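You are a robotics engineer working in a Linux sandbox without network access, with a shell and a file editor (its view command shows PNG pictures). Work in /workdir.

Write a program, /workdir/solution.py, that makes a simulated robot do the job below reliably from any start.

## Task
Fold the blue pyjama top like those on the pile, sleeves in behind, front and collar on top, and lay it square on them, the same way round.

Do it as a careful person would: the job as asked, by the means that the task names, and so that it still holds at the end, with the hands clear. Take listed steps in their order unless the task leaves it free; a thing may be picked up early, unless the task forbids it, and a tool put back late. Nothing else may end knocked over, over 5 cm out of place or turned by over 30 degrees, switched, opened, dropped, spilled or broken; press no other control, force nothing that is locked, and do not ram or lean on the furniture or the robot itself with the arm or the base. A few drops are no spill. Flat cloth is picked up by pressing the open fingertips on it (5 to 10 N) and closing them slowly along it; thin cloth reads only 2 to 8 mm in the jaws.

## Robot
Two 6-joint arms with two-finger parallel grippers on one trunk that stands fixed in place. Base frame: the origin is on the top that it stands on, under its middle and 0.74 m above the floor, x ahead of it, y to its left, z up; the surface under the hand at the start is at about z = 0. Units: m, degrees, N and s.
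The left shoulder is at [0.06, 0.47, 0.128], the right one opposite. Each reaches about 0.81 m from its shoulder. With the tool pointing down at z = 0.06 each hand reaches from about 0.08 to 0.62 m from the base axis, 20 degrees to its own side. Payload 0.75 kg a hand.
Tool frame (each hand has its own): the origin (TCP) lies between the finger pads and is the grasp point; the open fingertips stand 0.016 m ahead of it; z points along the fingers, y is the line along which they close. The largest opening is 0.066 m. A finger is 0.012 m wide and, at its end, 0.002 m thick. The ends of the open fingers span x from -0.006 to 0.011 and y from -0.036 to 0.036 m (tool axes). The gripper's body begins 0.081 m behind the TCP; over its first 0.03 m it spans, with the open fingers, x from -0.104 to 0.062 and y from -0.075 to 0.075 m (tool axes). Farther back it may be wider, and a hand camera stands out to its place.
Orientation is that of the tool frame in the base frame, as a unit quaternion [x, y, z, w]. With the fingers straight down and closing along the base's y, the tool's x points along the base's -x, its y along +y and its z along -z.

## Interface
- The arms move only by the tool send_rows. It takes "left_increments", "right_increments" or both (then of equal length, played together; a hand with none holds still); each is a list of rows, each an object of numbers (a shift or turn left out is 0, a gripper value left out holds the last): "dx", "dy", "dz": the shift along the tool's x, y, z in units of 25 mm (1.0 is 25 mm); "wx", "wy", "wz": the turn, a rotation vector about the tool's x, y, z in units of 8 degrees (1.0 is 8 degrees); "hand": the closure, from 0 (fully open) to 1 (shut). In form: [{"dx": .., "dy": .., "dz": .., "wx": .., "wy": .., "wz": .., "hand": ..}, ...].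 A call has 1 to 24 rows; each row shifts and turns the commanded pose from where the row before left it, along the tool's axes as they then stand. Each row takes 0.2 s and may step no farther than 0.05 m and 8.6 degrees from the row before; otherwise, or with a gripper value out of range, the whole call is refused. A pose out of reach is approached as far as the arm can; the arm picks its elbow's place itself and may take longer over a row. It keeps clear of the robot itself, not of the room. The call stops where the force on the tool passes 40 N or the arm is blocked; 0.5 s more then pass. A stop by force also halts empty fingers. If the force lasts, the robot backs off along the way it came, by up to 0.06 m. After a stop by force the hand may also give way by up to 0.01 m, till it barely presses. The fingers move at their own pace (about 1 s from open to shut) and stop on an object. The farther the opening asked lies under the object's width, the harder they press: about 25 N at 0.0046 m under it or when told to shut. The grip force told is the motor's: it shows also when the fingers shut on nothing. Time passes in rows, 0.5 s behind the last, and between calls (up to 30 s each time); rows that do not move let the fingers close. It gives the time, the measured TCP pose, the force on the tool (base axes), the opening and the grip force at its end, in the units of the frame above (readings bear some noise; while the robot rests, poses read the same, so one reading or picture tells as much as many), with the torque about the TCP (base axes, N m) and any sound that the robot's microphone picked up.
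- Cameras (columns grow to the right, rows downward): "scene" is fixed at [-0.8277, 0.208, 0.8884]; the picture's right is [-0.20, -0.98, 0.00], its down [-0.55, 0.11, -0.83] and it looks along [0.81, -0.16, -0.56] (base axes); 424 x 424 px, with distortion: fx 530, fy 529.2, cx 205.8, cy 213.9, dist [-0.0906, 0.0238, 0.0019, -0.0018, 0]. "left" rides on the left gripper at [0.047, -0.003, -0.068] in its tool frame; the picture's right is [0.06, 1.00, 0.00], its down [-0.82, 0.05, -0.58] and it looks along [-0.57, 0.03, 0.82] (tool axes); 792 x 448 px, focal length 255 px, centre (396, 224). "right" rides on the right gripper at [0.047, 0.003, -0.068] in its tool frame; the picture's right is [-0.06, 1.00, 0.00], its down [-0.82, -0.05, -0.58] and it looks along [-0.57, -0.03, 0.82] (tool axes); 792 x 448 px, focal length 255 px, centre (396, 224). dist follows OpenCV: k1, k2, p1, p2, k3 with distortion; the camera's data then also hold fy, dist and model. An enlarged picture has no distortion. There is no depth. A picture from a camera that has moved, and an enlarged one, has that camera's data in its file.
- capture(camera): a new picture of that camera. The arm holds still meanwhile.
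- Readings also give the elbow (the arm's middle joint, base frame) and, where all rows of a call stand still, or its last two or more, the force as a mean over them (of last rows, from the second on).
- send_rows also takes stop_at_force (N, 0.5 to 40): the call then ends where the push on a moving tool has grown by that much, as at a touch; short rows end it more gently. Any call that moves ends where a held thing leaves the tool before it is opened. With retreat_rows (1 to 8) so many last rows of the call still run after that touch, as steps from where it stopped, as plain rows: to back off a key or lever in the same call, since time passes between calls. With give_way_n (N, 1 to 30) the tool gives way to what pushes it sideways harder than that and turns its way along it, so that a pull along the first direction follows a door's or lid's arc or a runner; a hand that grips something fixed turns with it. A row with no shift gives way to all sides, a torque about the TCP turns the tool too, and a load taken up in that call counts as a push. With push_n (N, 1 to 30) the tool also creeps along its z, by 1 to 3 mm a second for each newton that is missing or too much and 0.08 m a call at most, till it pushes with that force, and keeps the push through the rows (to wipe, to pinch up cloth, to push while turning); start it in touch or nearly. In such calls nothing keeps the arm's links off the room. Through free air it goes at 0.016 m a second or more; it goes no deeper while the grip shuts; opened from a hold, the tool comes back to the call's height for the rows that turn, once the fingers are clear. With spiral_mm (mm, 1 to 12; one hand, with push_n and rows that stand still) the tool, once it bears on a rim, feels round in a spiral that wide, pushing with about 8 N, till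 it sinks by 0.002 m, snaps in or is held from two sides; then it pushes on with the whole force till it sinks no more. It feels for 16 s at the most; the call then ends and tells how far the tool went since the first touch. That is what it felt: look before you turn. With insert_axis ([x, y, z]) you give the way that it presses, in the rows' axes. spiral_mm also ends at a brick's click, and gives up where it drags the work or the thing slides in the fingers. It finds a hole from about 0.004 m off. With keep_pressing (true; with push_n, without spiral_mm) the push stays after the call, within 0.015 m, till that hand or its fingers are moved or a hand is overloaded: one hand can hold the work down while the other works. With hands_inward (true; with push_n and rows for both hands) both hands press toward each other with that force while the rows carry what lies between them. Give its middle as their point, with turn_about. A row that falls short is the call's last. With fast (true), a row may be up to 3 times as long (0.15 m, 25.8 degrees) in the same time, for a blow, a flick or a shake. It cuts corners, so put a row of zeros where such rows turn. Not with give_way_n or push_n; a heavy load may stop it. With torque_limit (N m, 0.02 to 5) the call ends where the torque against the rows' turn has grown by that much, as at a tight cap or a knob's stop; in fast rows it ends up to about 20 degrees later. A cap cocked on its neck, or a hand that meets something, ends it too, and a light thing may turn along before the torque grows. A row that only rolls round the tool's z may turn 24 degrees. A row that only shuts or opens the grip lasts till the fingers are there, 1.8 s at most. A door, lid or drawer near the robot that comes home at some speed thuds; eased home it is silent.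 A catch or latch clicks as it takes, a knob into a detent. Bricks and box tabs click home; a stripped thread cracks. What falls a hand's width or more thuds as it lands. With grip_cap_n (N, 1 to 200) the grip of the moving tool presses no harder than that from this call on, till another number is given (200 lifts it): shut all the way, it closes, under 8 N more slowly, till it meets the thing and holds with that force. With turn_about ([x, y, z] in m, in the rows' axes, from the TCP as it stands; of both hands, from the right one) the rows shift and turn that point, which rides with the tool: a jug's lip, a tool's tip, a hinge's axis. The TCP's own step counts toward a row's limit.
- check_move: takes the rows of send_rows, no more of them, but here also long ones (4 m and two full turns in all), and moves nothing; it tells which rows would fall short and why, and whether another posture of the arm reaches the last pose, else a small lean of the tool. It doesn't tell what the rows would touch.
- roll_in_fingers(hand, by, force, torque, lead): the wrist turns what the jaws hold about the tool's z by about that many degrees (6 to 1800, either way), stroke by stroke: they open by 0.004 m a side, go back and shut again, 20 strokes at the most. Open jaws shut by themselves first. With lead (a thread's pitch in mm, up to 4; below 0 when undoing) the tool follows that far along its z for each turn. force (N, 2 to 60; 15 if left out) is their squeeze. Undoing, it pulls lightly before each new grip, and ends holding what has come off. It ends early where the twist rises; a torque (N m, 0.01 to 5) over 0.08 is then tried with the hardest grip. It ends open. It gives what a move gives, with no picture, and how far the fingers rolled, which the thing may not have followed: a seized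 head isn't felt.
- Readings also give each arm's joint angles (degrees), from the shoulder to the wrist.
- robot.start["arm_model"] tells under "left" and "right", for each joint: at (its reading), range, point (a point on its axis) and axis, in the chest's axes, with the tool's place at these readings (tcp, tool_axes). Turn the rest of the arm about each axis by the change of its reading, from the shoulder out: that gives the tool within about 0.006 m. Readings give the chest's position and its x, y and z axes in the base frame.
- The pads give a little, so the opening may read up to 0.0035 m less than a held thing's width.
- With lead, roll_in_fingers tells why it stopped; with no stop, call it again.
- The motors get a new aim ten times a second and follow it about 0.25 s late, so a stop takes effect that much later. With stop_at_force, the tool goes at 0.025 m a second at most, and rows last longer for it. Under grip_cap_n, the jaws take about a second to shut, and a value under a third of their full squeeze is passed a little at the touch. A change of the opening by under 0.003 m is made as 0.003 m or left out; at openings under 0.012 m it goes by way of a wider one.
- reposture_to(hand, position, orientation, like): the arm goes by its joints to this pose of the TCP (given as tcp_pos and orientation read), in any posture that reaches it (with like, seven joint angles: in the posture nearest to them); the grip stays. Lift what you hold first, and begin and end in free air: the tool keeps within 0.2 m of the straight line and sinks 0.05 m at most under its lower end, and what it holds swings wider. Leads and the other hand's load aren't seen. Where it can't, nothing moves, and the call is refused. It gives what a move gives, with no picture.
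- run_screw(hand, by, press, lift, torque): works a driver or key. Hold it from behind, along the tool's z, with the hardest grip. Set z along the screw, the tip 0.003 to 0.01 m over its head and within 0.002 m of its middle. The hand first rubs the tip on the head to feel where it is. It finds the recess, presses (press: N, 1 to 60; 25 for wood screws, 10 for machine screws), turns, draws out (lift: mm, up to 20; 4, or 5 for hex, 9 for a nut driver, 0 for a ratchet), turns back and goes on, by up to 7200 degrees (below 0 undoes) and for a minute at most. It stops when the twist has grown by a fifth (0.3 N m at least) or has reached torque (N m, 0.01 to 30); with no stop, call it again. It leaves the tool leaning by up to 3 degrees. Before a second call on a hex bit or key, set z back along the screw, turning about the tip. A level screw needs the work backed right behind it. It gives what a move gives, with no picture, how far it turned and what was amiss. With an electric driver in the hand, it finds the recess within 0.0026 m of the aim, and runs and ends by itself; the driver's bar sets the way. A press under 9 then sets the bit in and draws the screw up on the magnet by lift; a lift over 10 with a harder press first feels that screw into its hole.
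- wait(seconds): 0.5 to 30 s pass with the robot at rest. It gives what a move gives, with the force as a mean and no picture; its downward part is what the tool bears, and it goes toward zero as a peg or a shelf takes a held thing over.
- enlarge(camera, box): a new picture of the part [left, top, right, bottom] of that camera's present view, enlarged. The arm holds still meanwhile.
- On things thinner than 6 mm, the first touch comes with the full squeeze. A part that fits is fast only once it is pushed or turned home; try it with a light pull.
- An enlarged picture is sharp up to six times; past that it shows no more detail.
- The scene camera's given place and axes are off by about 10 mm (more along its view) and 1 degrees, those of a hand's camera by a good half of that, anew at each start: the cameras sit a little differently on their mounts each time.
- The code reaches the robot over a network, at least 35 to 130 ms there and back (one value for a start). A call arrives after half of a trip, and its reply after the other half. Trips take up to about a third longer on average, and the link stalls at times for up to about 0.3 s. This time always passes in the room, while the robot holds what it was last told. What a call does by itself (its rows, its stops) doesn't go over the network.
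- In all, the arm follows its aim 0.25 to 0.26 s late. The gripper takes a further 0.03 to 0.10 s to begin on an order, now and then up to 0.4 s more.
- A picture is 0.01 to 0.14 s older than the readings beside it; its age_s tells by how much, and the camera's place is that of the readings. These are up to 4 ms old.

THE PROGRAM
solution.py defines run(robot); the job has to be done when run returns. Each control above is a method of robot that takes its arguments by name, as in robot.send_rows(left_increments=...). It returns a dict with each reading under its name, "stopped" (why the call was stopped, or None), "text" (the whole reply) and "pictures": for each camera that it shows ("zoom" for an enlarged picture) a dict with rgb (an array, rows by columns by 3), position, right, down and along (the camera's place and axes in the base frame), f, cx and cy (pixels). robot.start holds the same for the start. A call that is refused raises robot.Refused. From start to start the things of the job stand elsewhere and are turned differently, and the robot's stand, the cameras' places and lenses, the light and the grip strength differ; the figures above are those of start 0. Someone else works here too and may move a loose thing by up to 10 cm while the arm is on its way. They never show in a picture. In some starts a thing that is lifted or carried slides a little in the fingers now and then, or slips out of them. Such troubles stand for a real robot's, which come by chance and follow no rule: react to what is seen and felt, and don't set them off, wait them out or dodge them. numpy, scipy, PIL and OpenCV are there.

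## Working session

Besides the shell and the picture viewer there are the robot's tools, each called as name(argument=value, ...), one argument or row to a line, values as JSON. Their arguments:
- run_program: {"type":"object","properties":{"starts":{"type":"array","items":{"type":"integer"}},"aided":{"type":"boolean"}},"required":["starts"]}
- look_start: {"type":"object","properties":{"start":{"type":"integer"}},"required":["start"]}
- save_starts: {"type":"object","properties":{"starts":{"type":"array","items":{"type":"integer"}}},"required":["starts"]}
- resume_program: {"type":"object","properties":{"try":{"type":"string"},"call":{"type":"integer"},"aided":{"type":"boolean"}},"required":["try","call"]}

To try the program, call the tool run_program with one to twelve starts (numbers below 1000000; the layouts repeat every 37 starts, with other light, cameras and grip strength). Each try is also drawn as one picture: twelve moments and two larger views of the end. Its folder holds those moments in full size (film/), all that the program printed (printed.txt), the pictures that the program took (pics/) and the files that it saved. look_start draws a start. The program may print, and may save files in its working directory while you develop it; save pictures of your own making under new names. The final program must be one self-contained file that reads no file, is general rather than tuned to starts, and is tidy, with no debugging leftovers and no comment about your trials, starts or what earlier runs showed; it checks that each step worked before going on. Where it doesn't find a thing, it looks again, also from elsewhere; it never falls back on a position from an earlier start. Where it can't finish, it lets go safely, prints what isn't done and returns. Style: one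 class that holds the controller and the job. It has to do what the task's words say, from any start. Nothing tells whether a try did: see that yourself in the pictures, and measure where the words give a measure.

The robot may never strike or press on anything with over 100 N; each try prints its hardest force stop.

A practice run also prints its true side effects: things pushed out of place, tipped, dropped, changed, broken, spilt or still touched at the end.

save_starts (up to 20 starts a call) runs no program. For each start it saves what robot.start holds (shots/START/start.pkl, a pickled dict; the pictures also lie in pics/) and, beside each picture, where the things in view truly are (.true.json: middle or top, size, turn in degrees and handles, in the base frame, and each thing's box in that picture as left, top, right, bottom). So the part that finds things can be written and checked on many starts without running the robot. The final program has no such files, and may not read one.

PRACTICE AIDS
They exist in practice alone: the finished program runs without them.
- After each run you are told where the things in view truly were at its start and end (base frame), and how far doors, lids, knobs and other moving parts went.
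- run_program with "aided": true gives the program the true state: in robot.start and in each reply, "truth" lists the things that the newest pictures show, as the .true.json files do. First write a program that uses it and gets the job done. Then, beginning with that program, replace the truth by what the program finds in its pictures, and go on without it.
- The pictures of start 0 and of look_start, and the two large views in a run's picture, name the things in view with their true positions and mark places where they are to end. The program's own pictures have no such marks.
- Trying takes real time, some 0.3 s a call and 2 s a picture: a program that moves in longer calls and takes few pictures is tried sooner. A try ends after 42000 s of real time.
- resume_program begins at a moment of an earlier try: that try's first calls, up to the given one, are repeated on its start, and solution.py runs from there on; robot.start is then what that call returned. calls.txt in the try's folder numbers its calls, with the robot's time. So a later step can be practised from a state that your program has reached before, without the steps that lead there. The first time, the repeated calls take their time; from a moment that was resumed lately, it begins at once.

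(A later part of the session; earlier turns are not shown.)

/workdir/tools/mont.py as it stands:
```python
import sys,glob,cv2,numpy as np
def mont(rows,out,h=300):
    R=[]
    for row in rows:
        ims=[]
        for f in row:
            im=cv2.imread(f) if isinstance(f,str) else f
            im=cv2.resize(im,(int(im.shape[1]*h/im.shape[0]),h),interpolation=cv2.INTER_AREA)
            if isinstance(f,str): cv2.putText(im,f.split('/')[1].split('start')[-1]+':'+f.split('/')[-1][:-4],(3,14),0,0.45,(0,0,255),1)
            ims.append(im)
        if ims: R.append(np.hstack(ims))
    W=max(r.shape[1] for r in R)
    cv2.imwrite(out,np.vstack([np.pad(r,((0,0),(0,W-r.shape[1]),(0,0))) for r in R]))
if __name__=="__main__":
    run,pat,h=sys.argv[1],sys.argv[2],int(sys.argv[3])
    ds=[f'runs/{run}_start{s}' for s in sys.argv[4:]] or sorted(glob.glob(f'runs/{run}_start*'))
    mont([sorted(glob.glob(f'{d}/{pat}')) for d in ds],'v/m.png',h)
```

run_program(
  starts=[233,247,225,232,238,245,226,227,255,223,231,235],
  aided=true,
)

```text
start 233: the program ran to its end; ended at 433 s after 349 calls; force stops 0; side effects: none; picture: runs/022_start233/film.png
truly, at the start (base frame, m): blue pyjama top middle [0.237, 0.094, 0.028], its own corners (two of the hem, then the upper outer ends) [[0.217, 0.0, 0.004], [0.195, 0.209, 0.002], [0.245, 0.109, 0.001], [0.26, 0.097, 0.001]], the middle of its top edge [0.167, 0.123, 0.002], 16% lying open; folded pink pyjama top middle [0.295, 0.447, 0.039], turned 77.0 degrees; folded green pyjama top middle [0.283, 0.438, 0.013], turned 74.0 degrees
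truly, at the end (base frame, m): blue pyjama top middle [0.314, 0.446, 0.067], its own corners (two of the hem, then the upper outer ends) [[0.25, 0.414, 0.056], [0.337, 0.464, 0.058], [0.261, 0.54, 0.053], [0.217, 0.392, 0.053]], the middle of its top edge [0.212, 0.463, 0.059], 23% lying open; folded pink pyjama top middle [0.3, 0.45, 0.039], turned 79.0 degrees; folded green pyjama top middle [0.294, 0.442, 0.013], turned 79.0 degrees

start 247: the program ran to its end; ended at 477 s after 362 calls; force stops 0; side effects: none; picture: runs/022_start247/film.png
truly, at the start (base frame, m): blue pyjama top middle [0.304, 0.0, 0.028], its own corners (two of the hem, then the upper outer ends) [[0.28, -0.093, 0.004], [0.266, 0.117, 0.002], [0.312, 0.015, 0.001], [0.327, 0.003, 0.001]], the middle of its top edge [0.235, 0.032, 0.002], 16% lying open; folded pink pyjama top middle [0.327, 0.395, 0.039], turned 59.0 degrees; folded green pyjama top middle [0.311, 0.392, 0.013], turned 56.0 degrees
truly, at the end (base frame, m): blue pyjama top middle [0.323, 0.395, 0.067], its own corners (two of the hem, then the upper outer ends) [[0.244, 0.407, 0.056], [0.39, 0.371, 0.053], [0.3, 0.484, 0.054], [0.228, 0.372, 0.053]], the middle of its top edge [0.237, 0.439, 0.071], 23% lying open; folded pink pyjama top middle [0.315, 0.404, 0.039], turned 68.0 degrees; folded green pyjama top middle [0.309, 0.398, 0.013], turned 67.0 degrees
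truly, parts that move: dial turns from 0 (shut) to 355 (open) degrees: 0 at the start, 0 to 0 on the way, 0 at the end

start 225: the program ran to its end; ended at 437 s after 368 calls; force stops 0; side effects: none; picture: runs/022_start225/film.png
truly, at the start (base frame, m): blue pyjama top middle [0.177, 0.206, 0.028], its own corners (two of the hem, then the upper outer ends) [[0.148, 0.297, 0.004], [0.272, 0.127, 0.002], [0.178, 0.188, 0.001], [0.159, 0.191, 0.001]], the middle of its top edge [0.253, 0.215, 0.002], 15% lying open; dial middle [0.548, -0.54, 0.048], turned to 0.0 degrees (shut 0.0, open 355.0); kitchen timer middle [0.548, -0.54, 0.017], turned -105.0 degrees; folded pink pyjama top middle [0.23, -0.298, 0.039], turned -103.0 degrees; folded green pyjama top middle [0.242, -0.288, 0.013], turned -105.0 degrees
truly, at the end (base frame, m): blue pyjama top middle [0.202, -0.297, 0.064], its own corners (two of the hem, then the upper outer ends) [[0.281, -0.253, 0.054], [0.173, -0.332, 0.06], [0.252, -0.392, 0.054], [0.296, -0.259, 0.053]], the middle of its top edge [0.302, -0.303, 0.057], 22% lying open; dial middle [0.548, -0.54, 0.048], turned to 0.0 degrees (shut 0.0, open 355.0); kitchen timer middle [0.548, -0.54, 0.017], turned -105.0 degrees; folded pink pyjama top middle [0.222, -0.292, 0.039], turned -99.0 degrees; folded green pyjama top middle [0.229, -0.29, 0.013], turned -104.0 degrees
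truly, parts that move: dial turns from 0 (shut) to 355 (open) degrees: 0 at the start, 0 to 0 on the way, 0 at the end

start 232: the program ran to its end; ended at 462 s after 381 calls; force stops 0; side effects: none; picture: runs/022_start232/film.png
truly, at the start (base frame, m): blue pyjama top middle [0.174, 0.05, 0.028], its own corners (two of the hem, then the upper outer ends) [[0.204, 0.141, 0.004], [0.205, -0.069, 0.002], [0.165, 0.035, 0.001], [0.151, 0.049, 0.001]], the middle of its top edge [0.241, 0.014, 0.002], 16% lying open; dial middle [0.548, -0.64, 0.048], turned to 0.0 degrees (shut 0.0, open 355.0); kitchen timer middle [0.548, -0.64, 0.017], turned -105.0 degrees; folded pink pyjama top middle [0.206, -0.266, 0.039], turned -61.0 degrees; folded green pyjama top middle [0.199, -0.246, 0.013], turned -64.0 degrees
truly, at the end (base frame, m): blue pyjama top middle [0.217, -0.298, 0.064], its own corners (two of the hem, then the upper outer ends) [[0.22, -0.248, 0.056], [0.165, -0.289, 0.053], [0.305, -0.344, 0.053], [0.271, -0.169, 0.054]], the middle of its top edge [0.316, -0.262, 0.057], 24% lying open; dial middle [0.548, -0.64, 0.048], turned to 0.0 degrees (shut 0.0, open 355.0); kitchen timer middle [0.548, -0.64, 0.017], turned -105.0 degrees; folded pink pyjama top middle [0.22, -0.292, 0.039], turned -62.0 degrees; folded green pyjama top middle [0.222, -0.279, 0.013], turned -59.0 degrees
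truly, parts that move: dial turns from 0 (shut) to 355 (open) degrees: 0 at the start, 0 to 0 on the way, 0 at the end

start 238: the program ran to its end; ended at 440 s after 375 calls; force stops 1, the hardest at 44 N; side effects: none; picture: runs/022_start238/film.png
truly, at the start (base frame, m): blue pyjama top middle [0.157, 0.157, 0.028], its own corners (two of the hem, then the upper outer ends) [[0.205, 0.239, 0.004], [0.162, 0.034, 0.002], [0.145, 0.144, 0.001], [0.134, 0.16, 0.001]], the middle of its top edge [0.215, 0.107, 0.002], 16% lying open; dial middle [0.548, -0.54, 0.048], turned to 0.0 degrees (shut 0.0, open 355.0); kitchen timer middle [0.548, -0.54, 0.017], turned -105.0 degrees; folded pink pyjama top middle [0.234, -0.289, 0.039], turned -92.0 degrees; folded green pyjama top middle [0.24, -0.276, 0.013], turned -95.0 degrees
truly, at the end (base frame, m): blue pyjama top middle [0.224, -0.289, 0.065], its own corners (two of the hem, then the upper outer ends) [[0.3, -0.24, 0.053], [0.178, -0.282, 0.054], [0.295, -0.367, 0.053], [0.317, -0.203, 0.053]], the middle of its top edge [0.325, -0.285, 0.055], 24% lying open; dial middle [0.548, -0.54, 0.048], turned to 0.0 degrees (shut 0.0, open 355.0); kitchen timer middle [0.548, -0.54, 0.017], turned -105.0 degrees; folded pink pyjama top middle [0.236, -0.281, 0.039], turned -89.0 degrees; folded green pyjama top middle [0.232, -0.271, 0.013], turned -88.0 degrees
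truly, parts that move: dial turns from 0 (shut) to 355 (open) degrees: 0 at the start, 0 to 0 on the way, 0 at the end

start 245: the program ran to its end; ended at 480 s after 374 calls; force stops 0; side effects: none; picture: runs/022_start245/film.png
truly, at the start (base frame, m): blue pyjama top middle [0.131, 0.219, 0.028], its own corners (two of the hem, then the upper outer ends) [[0.106, 0.311, 0.004], [0.22, 0.135, 0.002], [0.13, 0.201, 0.001], [0.111, 0.205, 0.001]], the middle of its top edge [0.206, 0.224, 0.002], 16% lying open; dial middle [0.548, -0.54, 0.048], turned to 0.0 degrees (shut 0.0, open 355.0); kitchen timer middle [0.548, -0.54, 0.017], turned -105.0 degrees; folded pink pyjama top middle [0.245, -0.257, 0.039], turned -99.0 degrees; folded green pyjama top middle [0.256, -0.246, 0.013], turned -101.0 degrees
truly, at the end (base frame, m): blue pyjama top middle [0.22, -0.255, 0.068], its own corners (two of the hem, then the upper outer ends) [[0.212, -0.205, 0.055], [0.189, -0.279, 0.063], [0.285, -0.35, 0.061], [0.247, -0.231, 0.066]], the middle of its top edge [0.3, -0.226, 0.058], 23% lying open; dial middle [0.548, -0.54, 0.048], turned to 0.0 degrees (shut 0.0, open 355.0); kitchen timer middle [0.548, -0.54, 0.017], turned -105.0 degrees; folded pink pyjama top middle [0.251, -0.255, 0.039], turned -87.0 degrees; folded green pyjama top middle [0.245, -0.247, 0.013], turned -91.0 degrees
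truly, parts that move: dial turns from 0 (shut) to 355 (open) degrees: 0 at the start, 0 to 0 on the way, 0 at the end

start 226: the program ran to its end; ended at 388 s after 316 calls; force stops 1, the hardest at 49 N; side effects: none; picture: runs/022_start226/film.png
truly, at the start (base frame, m): blue pyjama top middle [0.194, -0.155, 0.028], its own corners (two of the hem, then the upper outer ends) [[0.165, -0.246, 0.004], [0.163, -0.036, 0.002], [0.203, -0.14, 0.001], [0.217, -0.154, 0.001]], the middle of its top edge [0.127, -0.119, 0.002], 15% lying open; folded pink pyjama top middle [0.132, 0.214, 0.039], turned 82.0 degrees; folded green pyjama top middle [0.122, 0.203, 0.013], turned 79.0 degrees
truly, at the end (base frame, m): blue pyjama top middle [0.148, 0.205, 0.064], its own corners (two of the hem, then the upper outer ends) [[0.052, 0.189, 0.053], [0.178, 0.159, 0.054], [0.1, 0.293, 0.055], [0.071, 0.15, 0.054]], the middle of its top edge [0.049, 0.21, 0.061], 24% lying open
truly, parts that move: dial turns from 0 (shut) to 355 (open) degrees: 0 at the start, 0 to 0 on the way, 0 at the end

start 227: the program ran to its end; ended at 377 s after 313 calls; force stops 0; side effects: none; picture: runs/022_start227/film.png
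truly, at the start (base frame, m): blue pyjama top middle [0.138, -0.219, 0.028], its own corners (two of the hem, then the upper outer ends) [[0.1, -0.307, 0.004], [0.118, -0.098, 0.002], [0.149, -0.205, 0.001], [0.161, -0.22, 0.001]], the middle of its top edge [0.075, -0.177, 0.002], 16% lying open; folded pink pyjama top middle [0.195, 0.204, 0.039], turned 72.0 degrees; folded green pyjama top middle [0.181, 0.197, 0.013], turned 69.0 degrees
truly, at the end (base frame, m): blue pyjama top middle [0.214, 0.195, 0.065], its own corners (two of the hem, then the upper outer ends) [[0.127, 0.23, 0.058], [0.24, 0.193, 0.058], [0.192, 0.299, 0.053], [0.144, 0.166, 0.055]], the middle of its top edge [0.123, 0.2, 0.066], 24% lying open
truly, parts that move: dial turns from 0 (shut) to 355 (open) degrees: 0 at the start, 0 to 0 on the way, 0 at the end

start 255: the program ran to its end; ended at 383 s after 321 calls; force stops 1, the hardest at 52 N; side effects: none; picture: runs/022_start255/film.png
truly, at the start (base frame, m): blue pyjama top middle [0.142, -0.128, 0.028], its own corners (two of the hem, then the upper outer ends) [[0.104, -0.216, 0.004], [0.122, -0.007, 0.002], [0.152, -0.114, 0.001], [0.165, -0.129, 0.001]], the middle of its top edge [0.079, -0.086, 0.002], 15% lying open
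truly, at the end (base frame, m): blue pyjama top middle [0.085, 0.242, 0.067], its own corners (two of the hem, then the upper outer ends) [[0.023, 0.18, 0.053], [0.063, 0.27, 0.076], [0.028, 0.301, 0.053], [0.053, 0.196, 0.06]], the middle of its top edge [0.008, 0.214, 0.062], 23% lying open
truly, parts that move: dial turns from 0 (shut) to 355 (open) degrees: 0 at the start, 0 to 0 on the way, 0 at the end

start 223: the program ran to its end; ended at 446 s after 347 calls; force stops 0; side effects: none; picture: runs/022_start223/film.png
truly, at the start (base frame, m): blue pyjama top middle [0.333, -0.177, 0.028], its own corners (two of the hem, then the upper outer ends) [[0.315, -0.271, 0.004], [0.288, -0.063, 0.002], [0.341, -0.161, 0.001], [0.356, -0.173, 0.001]], the middle of its top edge [0.262, -0.15, 0.002], 16% lying open; folded pink pyjama top middle [0.292, 0.268, 0.039], turned 69.0 degrees; folded green pyjama top middle [0.278, 0.261, 0.013], turned 66.0 degrees
truly, at the end (base frame, m): blue pyjama top middle [0.308, 0.258, 0.066], its own corners (two of the hem, then the upper outer ends) [[0.202, 0.259, 0.056], [0.326, 0.233, 0.054], [0.277, 0.337, 0.063], [0.227, 0.211, 0.062]], the middle of its top edge [0.219, 0.281, 0.067], 23% lying open; folded pink pyjama top middle [0.295, 0.261, 0.039], turned 75.0 degrees; folded green pyjama top middle [0.292, 0.256, 0.013], turned 75.0 degrees
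truly, parts that move: dial turns from 0 (shut) to 355 (open) degrees: 0 at the start, 0 to 0 on the way, 0 at the end

start 231: the program ran to its end; ended at 358 s after 306 calls; force stops 0; side effects: none; picture: runs/022_start231/film.png
truly, at the start (base frame, m): blue pyjama top middle [0.273, -0.069, 0.028], its own corners (two of the hem, then the upper outer ends) [[0.263, -0.164, 0.004], [0.219, 0.041, 0.002], [0.279, -0.053, 0.001], [0.296, -0.063, 0.001]], the middle of its top edge [0.2, -0.048, 0.002], 16% lying open; folded pink pyjama top middle [0.197, 0.237, 0.039], turned 111.0 degrees; folded green pyjama top middle [0.208, 0.217, 0.013], turned 108.0 degrees
truly, at the end (base frame, m): blue pyjama top middle [0.216, 0.233, 0.067], its own corners (two of the hem, then the upper outer ends) [[0.155, 0.136, 0.054], [0.24, 0.269, 0.054], [0.148, 0.288, 0.059], [0.184, 0.141, 0.068]], the middle of its top edge [0.133, 0.204, 0.062], 23% lying open; folded pink pyjama top middle [0.21, 0.234, 0.039], turned 111.0 degrees
truly, parts that move: dial turns from 0 (shut) to 355 (open) degrees: 0 at the start, 0 to 0 on the way, 0 at the end

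start 235: the program ran to its end; ended at 434 s after 348 calls; force stops 0; side effects: none; picture: runs/022_start235/film.png
truly, at the start (base frame, m): blue pyjama top middle [0.308, 0.023, 0.028], its own corners (two of the hem, then the upper outer ends) [[0.283, -0.07, 0.004], [0.271, 0.14, 0.002], [0.317, 0.038, 0.001], [0.331, 0.025, 0.001]], the middle of its top edge [0.239, 0.056, 0.002], 16% lying open; folded pink pyjama top middle [0.319, 0.517, 0.039], turned 111.0 degrees; folded green pyjama top middle [0.329, 0.498, 0.013], turned 108.0 degrees
truly, at the end (base frame, m): blue pyjama top middle [0.347, 0.52, 0.07], its own corners (two of the hem, then the upper outer ends) [[0.267, 0.461, 0.056], [0.39, 0.506, 0.053], [0.246, 0.551, 0.053], [0.29, 0.459, 0.06]], the middle of its top edge [0.234, 0.477, 0.054], 23% lying open; folded pink pyjama top middle [0.314, 0.512, 0.039], turned 118.0 degrees; folded green pyjama top middle [0.33, 0.499, 0.013], turned 115.0 degrees
truly, parts that move: dial turns from 0 (shut) to 355 (open) degrees: 0 at the start, 0 to 0 on the way, 0 at the end
```

```bash
cd /workdir; for s in 233 232 226 223 247 238 227 231 225 245 255 235; do echo "== $s"; grep -E "^(TOP|FOLD|NEAT|BACK|TUCK|SLID|   sides|misses|spot|Trace|RESULT|.*GiveUp|   #|   !!|\[pinch)" runs/022_start$s/log.txt | cut -c1-210 | sed -e "s/'origin'/o/; s/'axes': \[\[[^]]*\], \[[^]]*\]\], //" -e 's/ | l .*//' | grep -v "^RESULT"; done | head -330
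```

```text
== 233
misses [0.04 0.15 0.07 0.04 0.06 0.09 0.05 0.04 0.03 0.04 0.02 0.02] pile [ 0.299  0.445 77.129] true [ 0.295  0.447 77.   ] home [ 0.299  0.445 77.129] [12]
   #85 send_rows ['push_n']: stopped in row 6 (left hand): the held thing left the tool; the commanded pose is now the measured one
[pinch True] #86 t=79.7 wall=362
TOP {o: [0.438, -0.16], 'length': 0.236, 'star': 0.063}
SLID True goal [  0.26    0.205 180.   ] seen [  0.252   0.206 173.7  ] true [  0.245   0.207 177.   ]
misses [0.04 0.06 0.06 0.04 0.08 0.06 0.08 0.04 0.08 0.06 0.05 0.06 0.03 0.04] pile [  0.248   0.209 176.894] true [  0.245   0.207 177.   ] home [ 0.299  0.445 77.132] [12, 14]
TOP {o: [0.438, -0.16], 'length': 0.236, 'star': 0.063}
[pinch True] #238 t=278.1 wall=1305
TOP {o: [0.4, -0.167], 'length': 0.2, 'star': 0.091}
spot [  0.248   0.209 176.832] [  0.245   0.207 177.   ]
[pinch True] #257 t=310.1 wall=1672
FOLD True
   sides [(112, 106), (102, 93), (111, 101), (100, 91)]
NEAT True
SLID True goal [ 0.299  0.445 77.132] seen [ 0.306  0.45  83.057] true [ 0.3   0.45 79.  ]
BACK True
== 232
misses [0.08 0.07 0.05 0.04 0.11 0.08 0.05 0.04 0.05 0.04 0.04 0.03 0.04 0.09] pile [  0.197  -0.266 -61.473] true [  0.206  -0.266 -61.   ] home [  0.197  -0.266 -61.473] [14]
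SLID True goal [ 0.26  -0.205  0.   ] seen [ 0.26  -0.218 -2.123] true [ 0.27  -0.214  2.   ]
misses [0.14 0.11 0.08 0.06 0.06 0.08 0.05 0.06 0.08 0.04 0.03 0.05 0.04] pile [ 0.264 -0.218  1.299] true [ 0.27  -0.214  2.   ] home [  0.197  -0.266 -61.525] [14, 13]
   #177 send_rows ['push_n']: stopped in row 5 (right hand): the held thing left the tool; the commanded pose is now the measured one
[pinch True] #178 t=174.0 wall=361
TOP {o: [0.258, 0.161], 'length': 0.234, 'star': 0.06}
[pinch True] #200 t=207.2 wall=1200
TOP {o: [0.294, 0.163], 'length': 0.2, 'star': 0.088}
spot [ 0.265 -0.218  1.065] [ 0.27  -0.214  2.   ]
[pinch True] #219 t=231.1 wall=1407
FOLD True
   sides [(128, 111), (106, 101), (107, 77), (112, 100)]
TUCK [0.    0.056 0.128 0.108]
   sides [(117, 107), (107, 99), (117, 83), (114, 98)]
TUCK [ 2.    -0.088  0.117  0.092]
   sides [(140, 123), (101, 89), (89, 69), (120, 111)]
TUCK [0.    0.042 0.14  0.108]
   sides [(114, 104), (91, 85), (115, 90), (128, 116)]
TUCK [ 2.    -0.076  0.115  0.092]
   sides [(134, 116), (87, 74), (91, 75), (134, 128)]
NEAT False
SLID False goal [  0.197  -0.266 -61.525] seen [  0.218  -0.296 -59.452] true [  0.22   -0.292 -62.   ]
BACK False
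== 226
misses [0.06 0.11 0.11 0.09 0.05 0.24 0.09 0.05 0.05 0.07 0.04 0.03 0.05] pile [ 0.131  0.216 82.835] true [ 0.132  0.214 82.   ] home [ 0.131  0.216 82.835] [13]
SLID True goal [  0.26    0.205 180.   ] seen [  0.256   0.202 178.694] true [   0.254    0.209 -174.   ]
misses [0.08 0.05 0.18 0.07 0.05 0.05 0.03 0.06 0.03 0.05 0.09 0.03] pile [   0.25     0.216 -173.157] true [   0.254    0.209 -174.   ] home [ 0.13   0.216 82.787] [13, 12]
   #164 send_rows ['push_n']: stopped in row 7 (right hand): the force on the tool passed its limit at 49 N (the readings are from after the stop); the commanded pose is now the measured one
[pinch True] #164 t=174.7 wall=341
TOP {o: [0.382, -0.163], 'length': 0.236, 'star': 0.062}
[pinch True] #186 t=210.4 wall=1244
TOP {o: [0.342, -0.166], 'length': 0.2, 'star': 0.09}
spot [   0.25     0.215 -172.905] [   0.254    0.209 -174.   ]
[pinch True] #209 t=239.3 wall=1444
FOLD True
   sides [(117, 114), (110, 92), (104, 101), (125, 102)]
TUCK [ 3.    -0.052  0.125  0.102]
   sides [(120, 114), (115, 96), (104, 100), (113, 97)]
TUCK [1.    0.042 0.115 0.096]
   sides [(124, 111), (87, 80), (114, 99), (142, 116)]
TUCK [ 3.    -0.034  0.142  0.108]
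   sides [(126, 120), (114, 101), (102, 91), (113, 91)]
TUCK [ 3.    -0.036  0.113  0.092]
   sides [(125, 122), (124, 108), (98, 90), (100, 84)]
NEAT False
SLID True goal [ 0.13   0.216 82.787] seen [   0.14     0.212 -271.227] true [ 0.137  0.197 86.   ]
BACK True
== 223
misses [0.08 0.06 0.04 0.27 0.05 0.07 0.03 0.06 0.07 0.05 0.04 0.03 0.03 0.05] pile [ 0.289  0.269 69.611] true [ 0.292  0.268 69.   ] home [ 0.289  0.269 69.611] [14]
SLID True goal [  0.26    0.205 180.   ] seen [  0.25    0.2   185.751] true [   0.252    0.195 -171.   ]
misses [0.03 0.08 0.09 0.19 0.06 0.13 0.05 0.03 0.07 0.05 0.04 0.07 0.09 0.05 0.06] pile [   0.249    0.202 -169.934] true [   0.252    0.195 -171.   ] home [ 0.29   0.269 69.59 ] [14, 15]
[pinch True] #198 t=221.2 wall=372
TOP {o: [0.426, -0.158], 'length': 0.234, 'star': 0.062}
[pinch True] #220 t=257.7 wall=1268
TOP {o: [0.39, -0.159], 'length': 0.202, 'star': 0.091}
spot [   0.249    0.201 -170.139] [   0.252    0.195 -171.   ]
[pinch True] #239 t=286.6 wall=1554
FOLD True
   sides [(113, 110), (98, 85), (108, 94), (127, 100)]
TUCK [ 3.    -0.032  0.127  0.1  ]
   sides [(112, 110), (98, 86), (108, 94), (121, 98)]
TUCK [ 3.    -0.038  0.121  0.098]
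   sides [(112, 110), (98, 85), (108, 94), (111, 97)]
TUCK [ 2.    -0.056  0.108  0.094]
   sides [(122, 117), (99, 85), (96, 87), (111, 99)]
TUCK [0.    0.049 0.122 0.108]
   sides [(108, 106), (94, 79), (110, 99), (116, 104)]
NEAT True
SLID True goal [ 0.29   0.269 69.59 ] seen [   0.3      0.258 -284.179] true [ 0.295  0.261 75.   ]
BACK True
== 247
misses [0.05 0.04 0.06 0.08 0.07 0.09 0.06 0.05 0.05 0.03 0.04 0.04 0.03] pile [ 0.334  0.393 58.551] true [ 0.327  0.395 59.   ] home [ 0.334  0.393 58.551] [13]
[pinch True] #98 t=95.6 wall=378
TOP {o: [0.446, -0.155], 'length': 0.228, 'star': 0.068}
SLID True goal [  0.26    0.205 180.   ] seen [  0.268   0.22  179.466] true [   0.259    0.218 -179.   ]
misses [0.06 0.03 0.07 0.08 0.09 0.07 0.05 0.05 0.06 0.07 0.06 0.05 0.03] pile [   0.265    0.221 -178.986] true [   0.259    0.218 -179.   ] home [ 0.334  0.393 58.528] [13, 13]
TOP {o: [0.444, -0.156], 'length': 0.226, 'star': 0.066}
[pinch True] #243 t=300.3 wall=1427
TOP {o: [0.42, -0.155], 'length': 0.208, 'star': 0.088}
spot [   0.265    0.222 -178.908] [   0.259    0.218 -179.   ]
[pinch True] #262 t=329.0 wall=1683
FOLD True
   sides [(111, 109), (100, 92), (112, 109), (100, 90)]
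NEAT True
SLID True goal [ 0.334  0.393 58.528] seen [   0.328    0.402 -294.052] true [ 0.315  0.404 68.   ]
BACK True
== 238
misses [0.07 0.09 0.1  0.12 0.18 0.12 0.08 0.13 0.05 0.09 0.05 0.13 0.05 0.09] pile [  0.232  -0.289 -91.678] true [  0.234  -0.289 -92.   ] home [  0.232  -0.289 -91.678] [14]
SLID True goal [ 0.26  -0.205  0.   ] seen [ 0.256 -0.194 -1.421] true [ 0.262 -0.196 -1.   ]
misses [0.17 0.12 0.15 0.13 0.13 0.15 0.14 0.09 0.17 0.17 0.15 0.1  0.16 0.09] pile [ 0.261 -0.201 -0.616] true [ 0.262 -0.196 -1.   ] home [  0.232  -0.289 -91.659] [14, 14]
   #193 send_rows ['push_n']: stopped in row 7 (left hand): the force on the tool passed its limit at 44 N (the readings are from after the stop); the commanded pose is now the measured one
[pinch True] #193 t=193.0 wall=366
TOP {o: [0.256, 0.162], 'length': 0.236, 'star': 0.062}
[pinch True] #215 t=226.3 wall=1185
TOP {o: [0.294, 0.166], 'length': 0.196, 'star': 0.089}
spot [ 0.262 -0.2   -0.666] [ 0.262 -0.196 -1.   ]
[pinch True] #234 t=250.3 wall=1390
FOLD True
   sides [(128, 114), (98, 85), (107, 84), (116, 99)]
TUCK [0.    0.064 0.128 0.108]
   sides [(119, 109), (94, 85), (115, 90), (118, 100)]
TUCK [ 2.    -0.072  0.115  0.092]
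   sides [(146, 121), (108, 85), (83, 77), (115, 103)]
TUCK [0.    0.052 0.146 0.108]
   sides [(124, 105), (96, 80), (109, 94), (118, 107)]
TUCK [0.    0.058 0.124 0.105]
   sides [(116, 100), (94, 79), (117, 100), (120, 107)]
NEAT False
SLID True goal [  0.232  -0.289 -91.659] seen [  0.228  -0.29  -87.847] true [  0.236  -0.281 -89.   ]
BACK True
== 227
misses [0.09 0.05 0.07 0.09 0.22 0.08 0.08 0.07 0.05 0.06 0.05 0.03 0.05 0.02] pile [ 0.198  0.209 73.431] true [ 0.195  0.204 72.   ] home [ 0.198  0.209 73.431] [14]
SLID True goal [  0.258   0.205 180.   ] seen [  0.244   0.2   184.33 ] true [   0.239    0.19  -174.   ]
misses [0.05 0.08 0.07 0.06 0.1  0.03 0.04 0.07 0.09 0.04 0.03 0.08 0.06] pile [   0.242    0.199 -172.031] true [   0.239    0.19  -174.   ] home [ 0.199  0.208 73.442] [14, 13]
[pinch True] #172 t=185.6 wall=547
TOP {o: [0.364, -0.155], 'length': 0.234, 'star': 0.063}
[pinch True] #194 t=215.6 wall=1171
TOP {o: [0.326, -0.16], 'length': 0.198, 'star': 0.09}
spot [   0.242    0.2   -172.42 ] [   0.239    0.19  -174.   ]
[pinch True] #213 t=239.2 wall=1375
FOLD True
   sides [(112, 107), (95, 88), (115, 105), (119, 104)]
TUCK [ 3.    -0.044  0.119  0.104]
   sides [(112, 106), (95, 88), (115, 105), (111, 102)]
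NEAT True
SLID True goal [ 0.199  0.208 73.442] seen [   0.212    0.204 -290.311] true [ 0.194  0.198 70.   ]
BACK True
== 231
misses [0.05 0.06 0.06 0.08 0.08 0.05 0.09 0.04 0.05 0.07 0.04 0.04 0.07 0.06] pile [  0.199   0.239 112.106] true [  0.197   0.237 111.   ] home [  0.199   0.239 112.106] [14]
SLID True goal [  0.26    0.205 180.   ] seen [  0.272   0.202 177.885] true [   0.266    0.195 -180.   ]
misses [0.03 0.05 0.06 0.06 0.13 0.1  0.04 0.08 0.06 0.05 0.06 0.06 0.05] pile [   0.267    0.202 -178.456] true [   0.266    0.195 -180.   ] home [  0.199   0.239 112.057] [14, 13]
[pinch True] #172 t=179.6 wall=511
TOP {o: [0.444, -0.167], 'length': 0.232, 'star': 0.065}
[pinch True] #194 t=214.3 wall=1276
TOP {o: [0.412, -0.169], 'length': 0.202, 'star': 0.088}
spot [   0.267    0.202 -178.26 ] [   0.266    0.195 -180.   ]
[pinch True] #213 t=241.7 wall=1545
FOLD True
   sides [(119, 112), (104, 98), (119, 101), (101, 86)]
TUCK [ 2.    -0.072  0.119  0.101]
   sides [(133, 115), (114, 99), (105, 102), (109, 85)]
TUCK [0.    0.054 0.133 0.108]
   sides [(115, 105), (106, 95), (121, 113), (107, 92)]
TUCK [3.    0.07  0.107 0.092]
   sides [(115, 106), (106, 95), (121, 112), (100, 89)]
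TUCK [ 2.    -0.07   0.121  0.108]
   sides [(121, 108), (110, 95), (113, 110), (104, 90)]
NEAT False
SLID True goal [  0.199   0.239 112.057] seen [   0.206    0.24  -246.023] true [  0.21    0.234 111.   ]
BACK True
== 225
misses [0.07 0.09 0.08 0.08 0.08 0.04 0.07 0.08 0.08 0.05 0.07 0.05 0.08 0.09] pile [   0.228   -0.293 -102.638] true [   0.23    -0.298 -103.   ] home [   0.228   -0.293 -102.638] [14]
SLID True goal [ 0.26  -0.205  0.   ] seen [ 0.256 -0.198  4.675] true [ 0.263 -0.203  6.   ]
misses [0.09 0.1  0.05 0.07 0.12 0.09 0.09 0.09 0.07 0.05 0.07 0.03 0.09 0.06] pile [ 0.26  -0.204  6.369] true [ 0.263 -0.203  6.   ] home [   0.227   -0.294 -102.692] [14, 14]
[pinch True] #189 t=188.8 wall=502
TOP {o: [0.254, 0.161], 'length': 0.232, 'star': 0.06}
[pinch True] #215 t=227.3 wall=1405
TOP {o: [0.284, 0.164], 'length': 0.202, 'star': 0.088}
spot [ 0.26  -0.204  6.299] [ 0.263 -0.203  6.   ]
[pinch True] #234 t=252.3 wall=1652
FOLD True
   sides [(128, 113), (92, 81), (100, 81), (129, 106)]
TUCK [ 3.    -0.018  0.129  0.106]
   sides [(128, 114), (93, 81), (100, 82), (127, 106)]
TUCK [ 3.    -0.02   0.127  0.106]
   sides [(128, 113), (94, 81), (100, 82), (127, 107)]
TUCK [0.    0.06  0.128 0.108]
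   sides [(119, 110), (88, 82), (110, 87), (129, 109)]
TUCK [ 3.    -0.014  0.129  0.108]
   sides [(119, 111), (88, 82), (109, 87), (127, 108)]
NEAT False
SLID True goal [   0.227   -0.294 -102.692] seen [   0.208   -0.292 -102.17 ] true [  0.222  -0.292 -99.   ]
BACK True
== 245
misses [0.08 0.07 0.08 0.05 0.05 0.06 0.07 0.04 0.11 0.03 0.05 0.08 0.04 0.05] pile [  0.238  -0.259 -99.506] true [  0.245  -0.257 -99.   ] home [  0.238  -0.259 -99.506] [14]
SLID True goal [ 0.26  -0.205  0.   ] seen [ 0.27  -0.202  4.221] true [ 0.279 -0.203  9.   ]
misses [0.08 0.1  0.12 0.1  0.18 0.09 0.05 0.07 0.08 0.08 0.05 0.05 0.03 0.07] pile [ 0.273 -0.21   7.767] true [ 0.279 -0.203  9.   ] home [  0.237  -0.259 -99.446] [14, 14]
[pinch True] #177 t=194.9 wall=463
TOP {o: [0.238, 0.169], 'length': 0.23, 'star': 0.062}
[pinch True] #199 t=230.2 wall=1224
   #200 send_rows []: stopped in row 4 (left hand): the held thing left the tool; the commanded pose is now the measured one
TOP {o: [0.248, 0.168], 'length': 0.226, 'star': 0.064}
[pinch True] #214 t=248.0 wall=1359
TOP {o: [0.275, 0.179], 'length': 0.202, 'star': 0.087}
spot [ 0.273 -0.21   7.928] [ 0.279 -0.203  9.   ]
[pinch True] #233 t=276.8 wall=1658
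FOLD True
   sides [(128, 116), (97, 91), (102, 93), (119, 105)]
TUCK [0.    0.048 0.128 0.108]
   sides [(123, 116), (95, 88), (106, 98), (127, 107)]
TUCK [ 3.    -0.062  0.127  0.107]
   sides [(129, 114), (103, 97), (102, 93), (107, 99)]
TUCK [0.    0.056 0.129 0.108]
   sides [(123, 113), (100, 97), (106, 98), (110, 99)]
TUCK [0.    0.068 0.123 0.108]
   sides [(121, 113), (103, 96), (108, 99), (111, 99)]
NEAT True
SLID True goal [  0.237  -0.259 -99.446] seen [  0.232  -0.264 -90.903] true [  0.251  -0.255 -87.   ]
BACK True
== 255
misses [0.04 0.07 0.12 0.08 0.04 0.08 0.06 0.04 0.08 0.06 0.05 0.03 0.04 0.03] pile [ 0.059  0.243 92.557] true [ 0.064  0.244 92.   ] home [ 0.059  0.243 92.557] [14]
SLID True goal [  0.24    0.205 180.   ] seen [  0.226   0.196 178.947] true [   0.229    0.201 -177.   ]
misses [0.11 0.05 0.07 0.08 0.08 0.08 0.1  0.04 0.03 0.04 0.04 0.03] pile [   0.223    0.204 -177.021] true [   0.229    0.201 -177.   ] home [ 0.059  0.242 92.541] [14, 12]
   #188 send_rows ['push_n']: stopped in row 7 (right hand): the force on the tool passed its limit at 52 N (the readings are from after the stop); the commanded pose is now the measured one
[pinch True] #188 t=199.8 wall=426
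TOP {o: [0.386, -0.137], 'length': 0.212, 'star': 0.057}
[pinch True] #210 t=233.6 wall=1235
TOP {o: [0.36, -0.15], 'length': 0.198, 'star': 0.082}
spot [   0.223    0.203 -177.033] [   0.229    0.201 -177.   ]
[pinch True] #229 t=261.8 wall=1507
FOLD True
   sides [(111, 104), (110, 99), (112, 106), (94, 87)]
TUCK [1.    0.08  0.11  0.099]
   sides [(120, 104), (110, 89), (109, 104), (108, 93)]
TUCK [ 1.    -0.068  0.11   0.092]
   sides [(112, 106), (93, 81), (111, 103), (112, 105)]
NEAT True
SLID True goal [ 0.059  0.242 92.541] seen [   0.066    0.244 -257.587] true [  0.073   0.241 102.   ]
BACK True
== 235
misses [0.1  0.12 0.05 0.15 0.06 0.09 0.03 0.02 0.02 0.02 0.04 0.04 0.02] pile [  0.333   0.515 110.154] true [  0.319   0.517 111.   ] home [  0.333   0.515 110.154] [13]
[pinch True] #85 t=79.6 wall=341
TOP {o: [0.444, -0.157], 'length': 0.232, 'star': 0.065}
SLID True goal [  0.26    0.205 180.   ] seen [  0.252   0.206 174.347] true [  0.241   0.207 178.   ]
misses [0.07 0.06 0.06 0.06 0.09 0.14 0.05 0.08 0.07 0.02 0.05 0.02] pile [  0.249   0.209 177.676] true [  0.241   0.207 178.   ] home [  0.333   0.516 110.344] [13, 12]
TOP {o: [0.444, -0.157], 'length': 0.232, 'star': 0.065}
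[pinch True] #215 t=250.0 wall=1232
TOP {o: [0.408, -0.162], 'length': 0.202, 'star': 0.089}
spot [  0.249   0.209 177.675] [  0.241   0.207 178.   ]
[pinch True] #234 t=277.9 wall=1547
FOLD True
   sides [(116, 114), (92, 84), (114, 100), (109, 93)]
TUCK [ 3.    -0.004  0.109  0.093]
   sides [(117, 115), (106, 95), (113, 98), (98, 82)]
TUCK [2.    0.026 0.113 0.098]
   sides [(129, 126), (108, 96), (98, 87), (100, 78)]
TUCK [ 0.    -0.02   0.129  0.108]
   sides [(119, 117), (108, 96), (107, 94), (98, 79)]
TUCK [2.    0.028 0.107 0.094]
   sides [(128, 125), (112, 98), (98, 86), (97, 76)]
NEAT False
SLID True goal [  0.333   0.516 110.344] seen [  0.332   0.518 115.35 ] true [  0.314   0.512 118.   ]
BACK True
```

```bash
cd /workdir && python3 tools/pk.py 022 'end#0' 250 a 233 232 226 223 247 238 227 231 225 245 255 235
```

```text
(no output)
```

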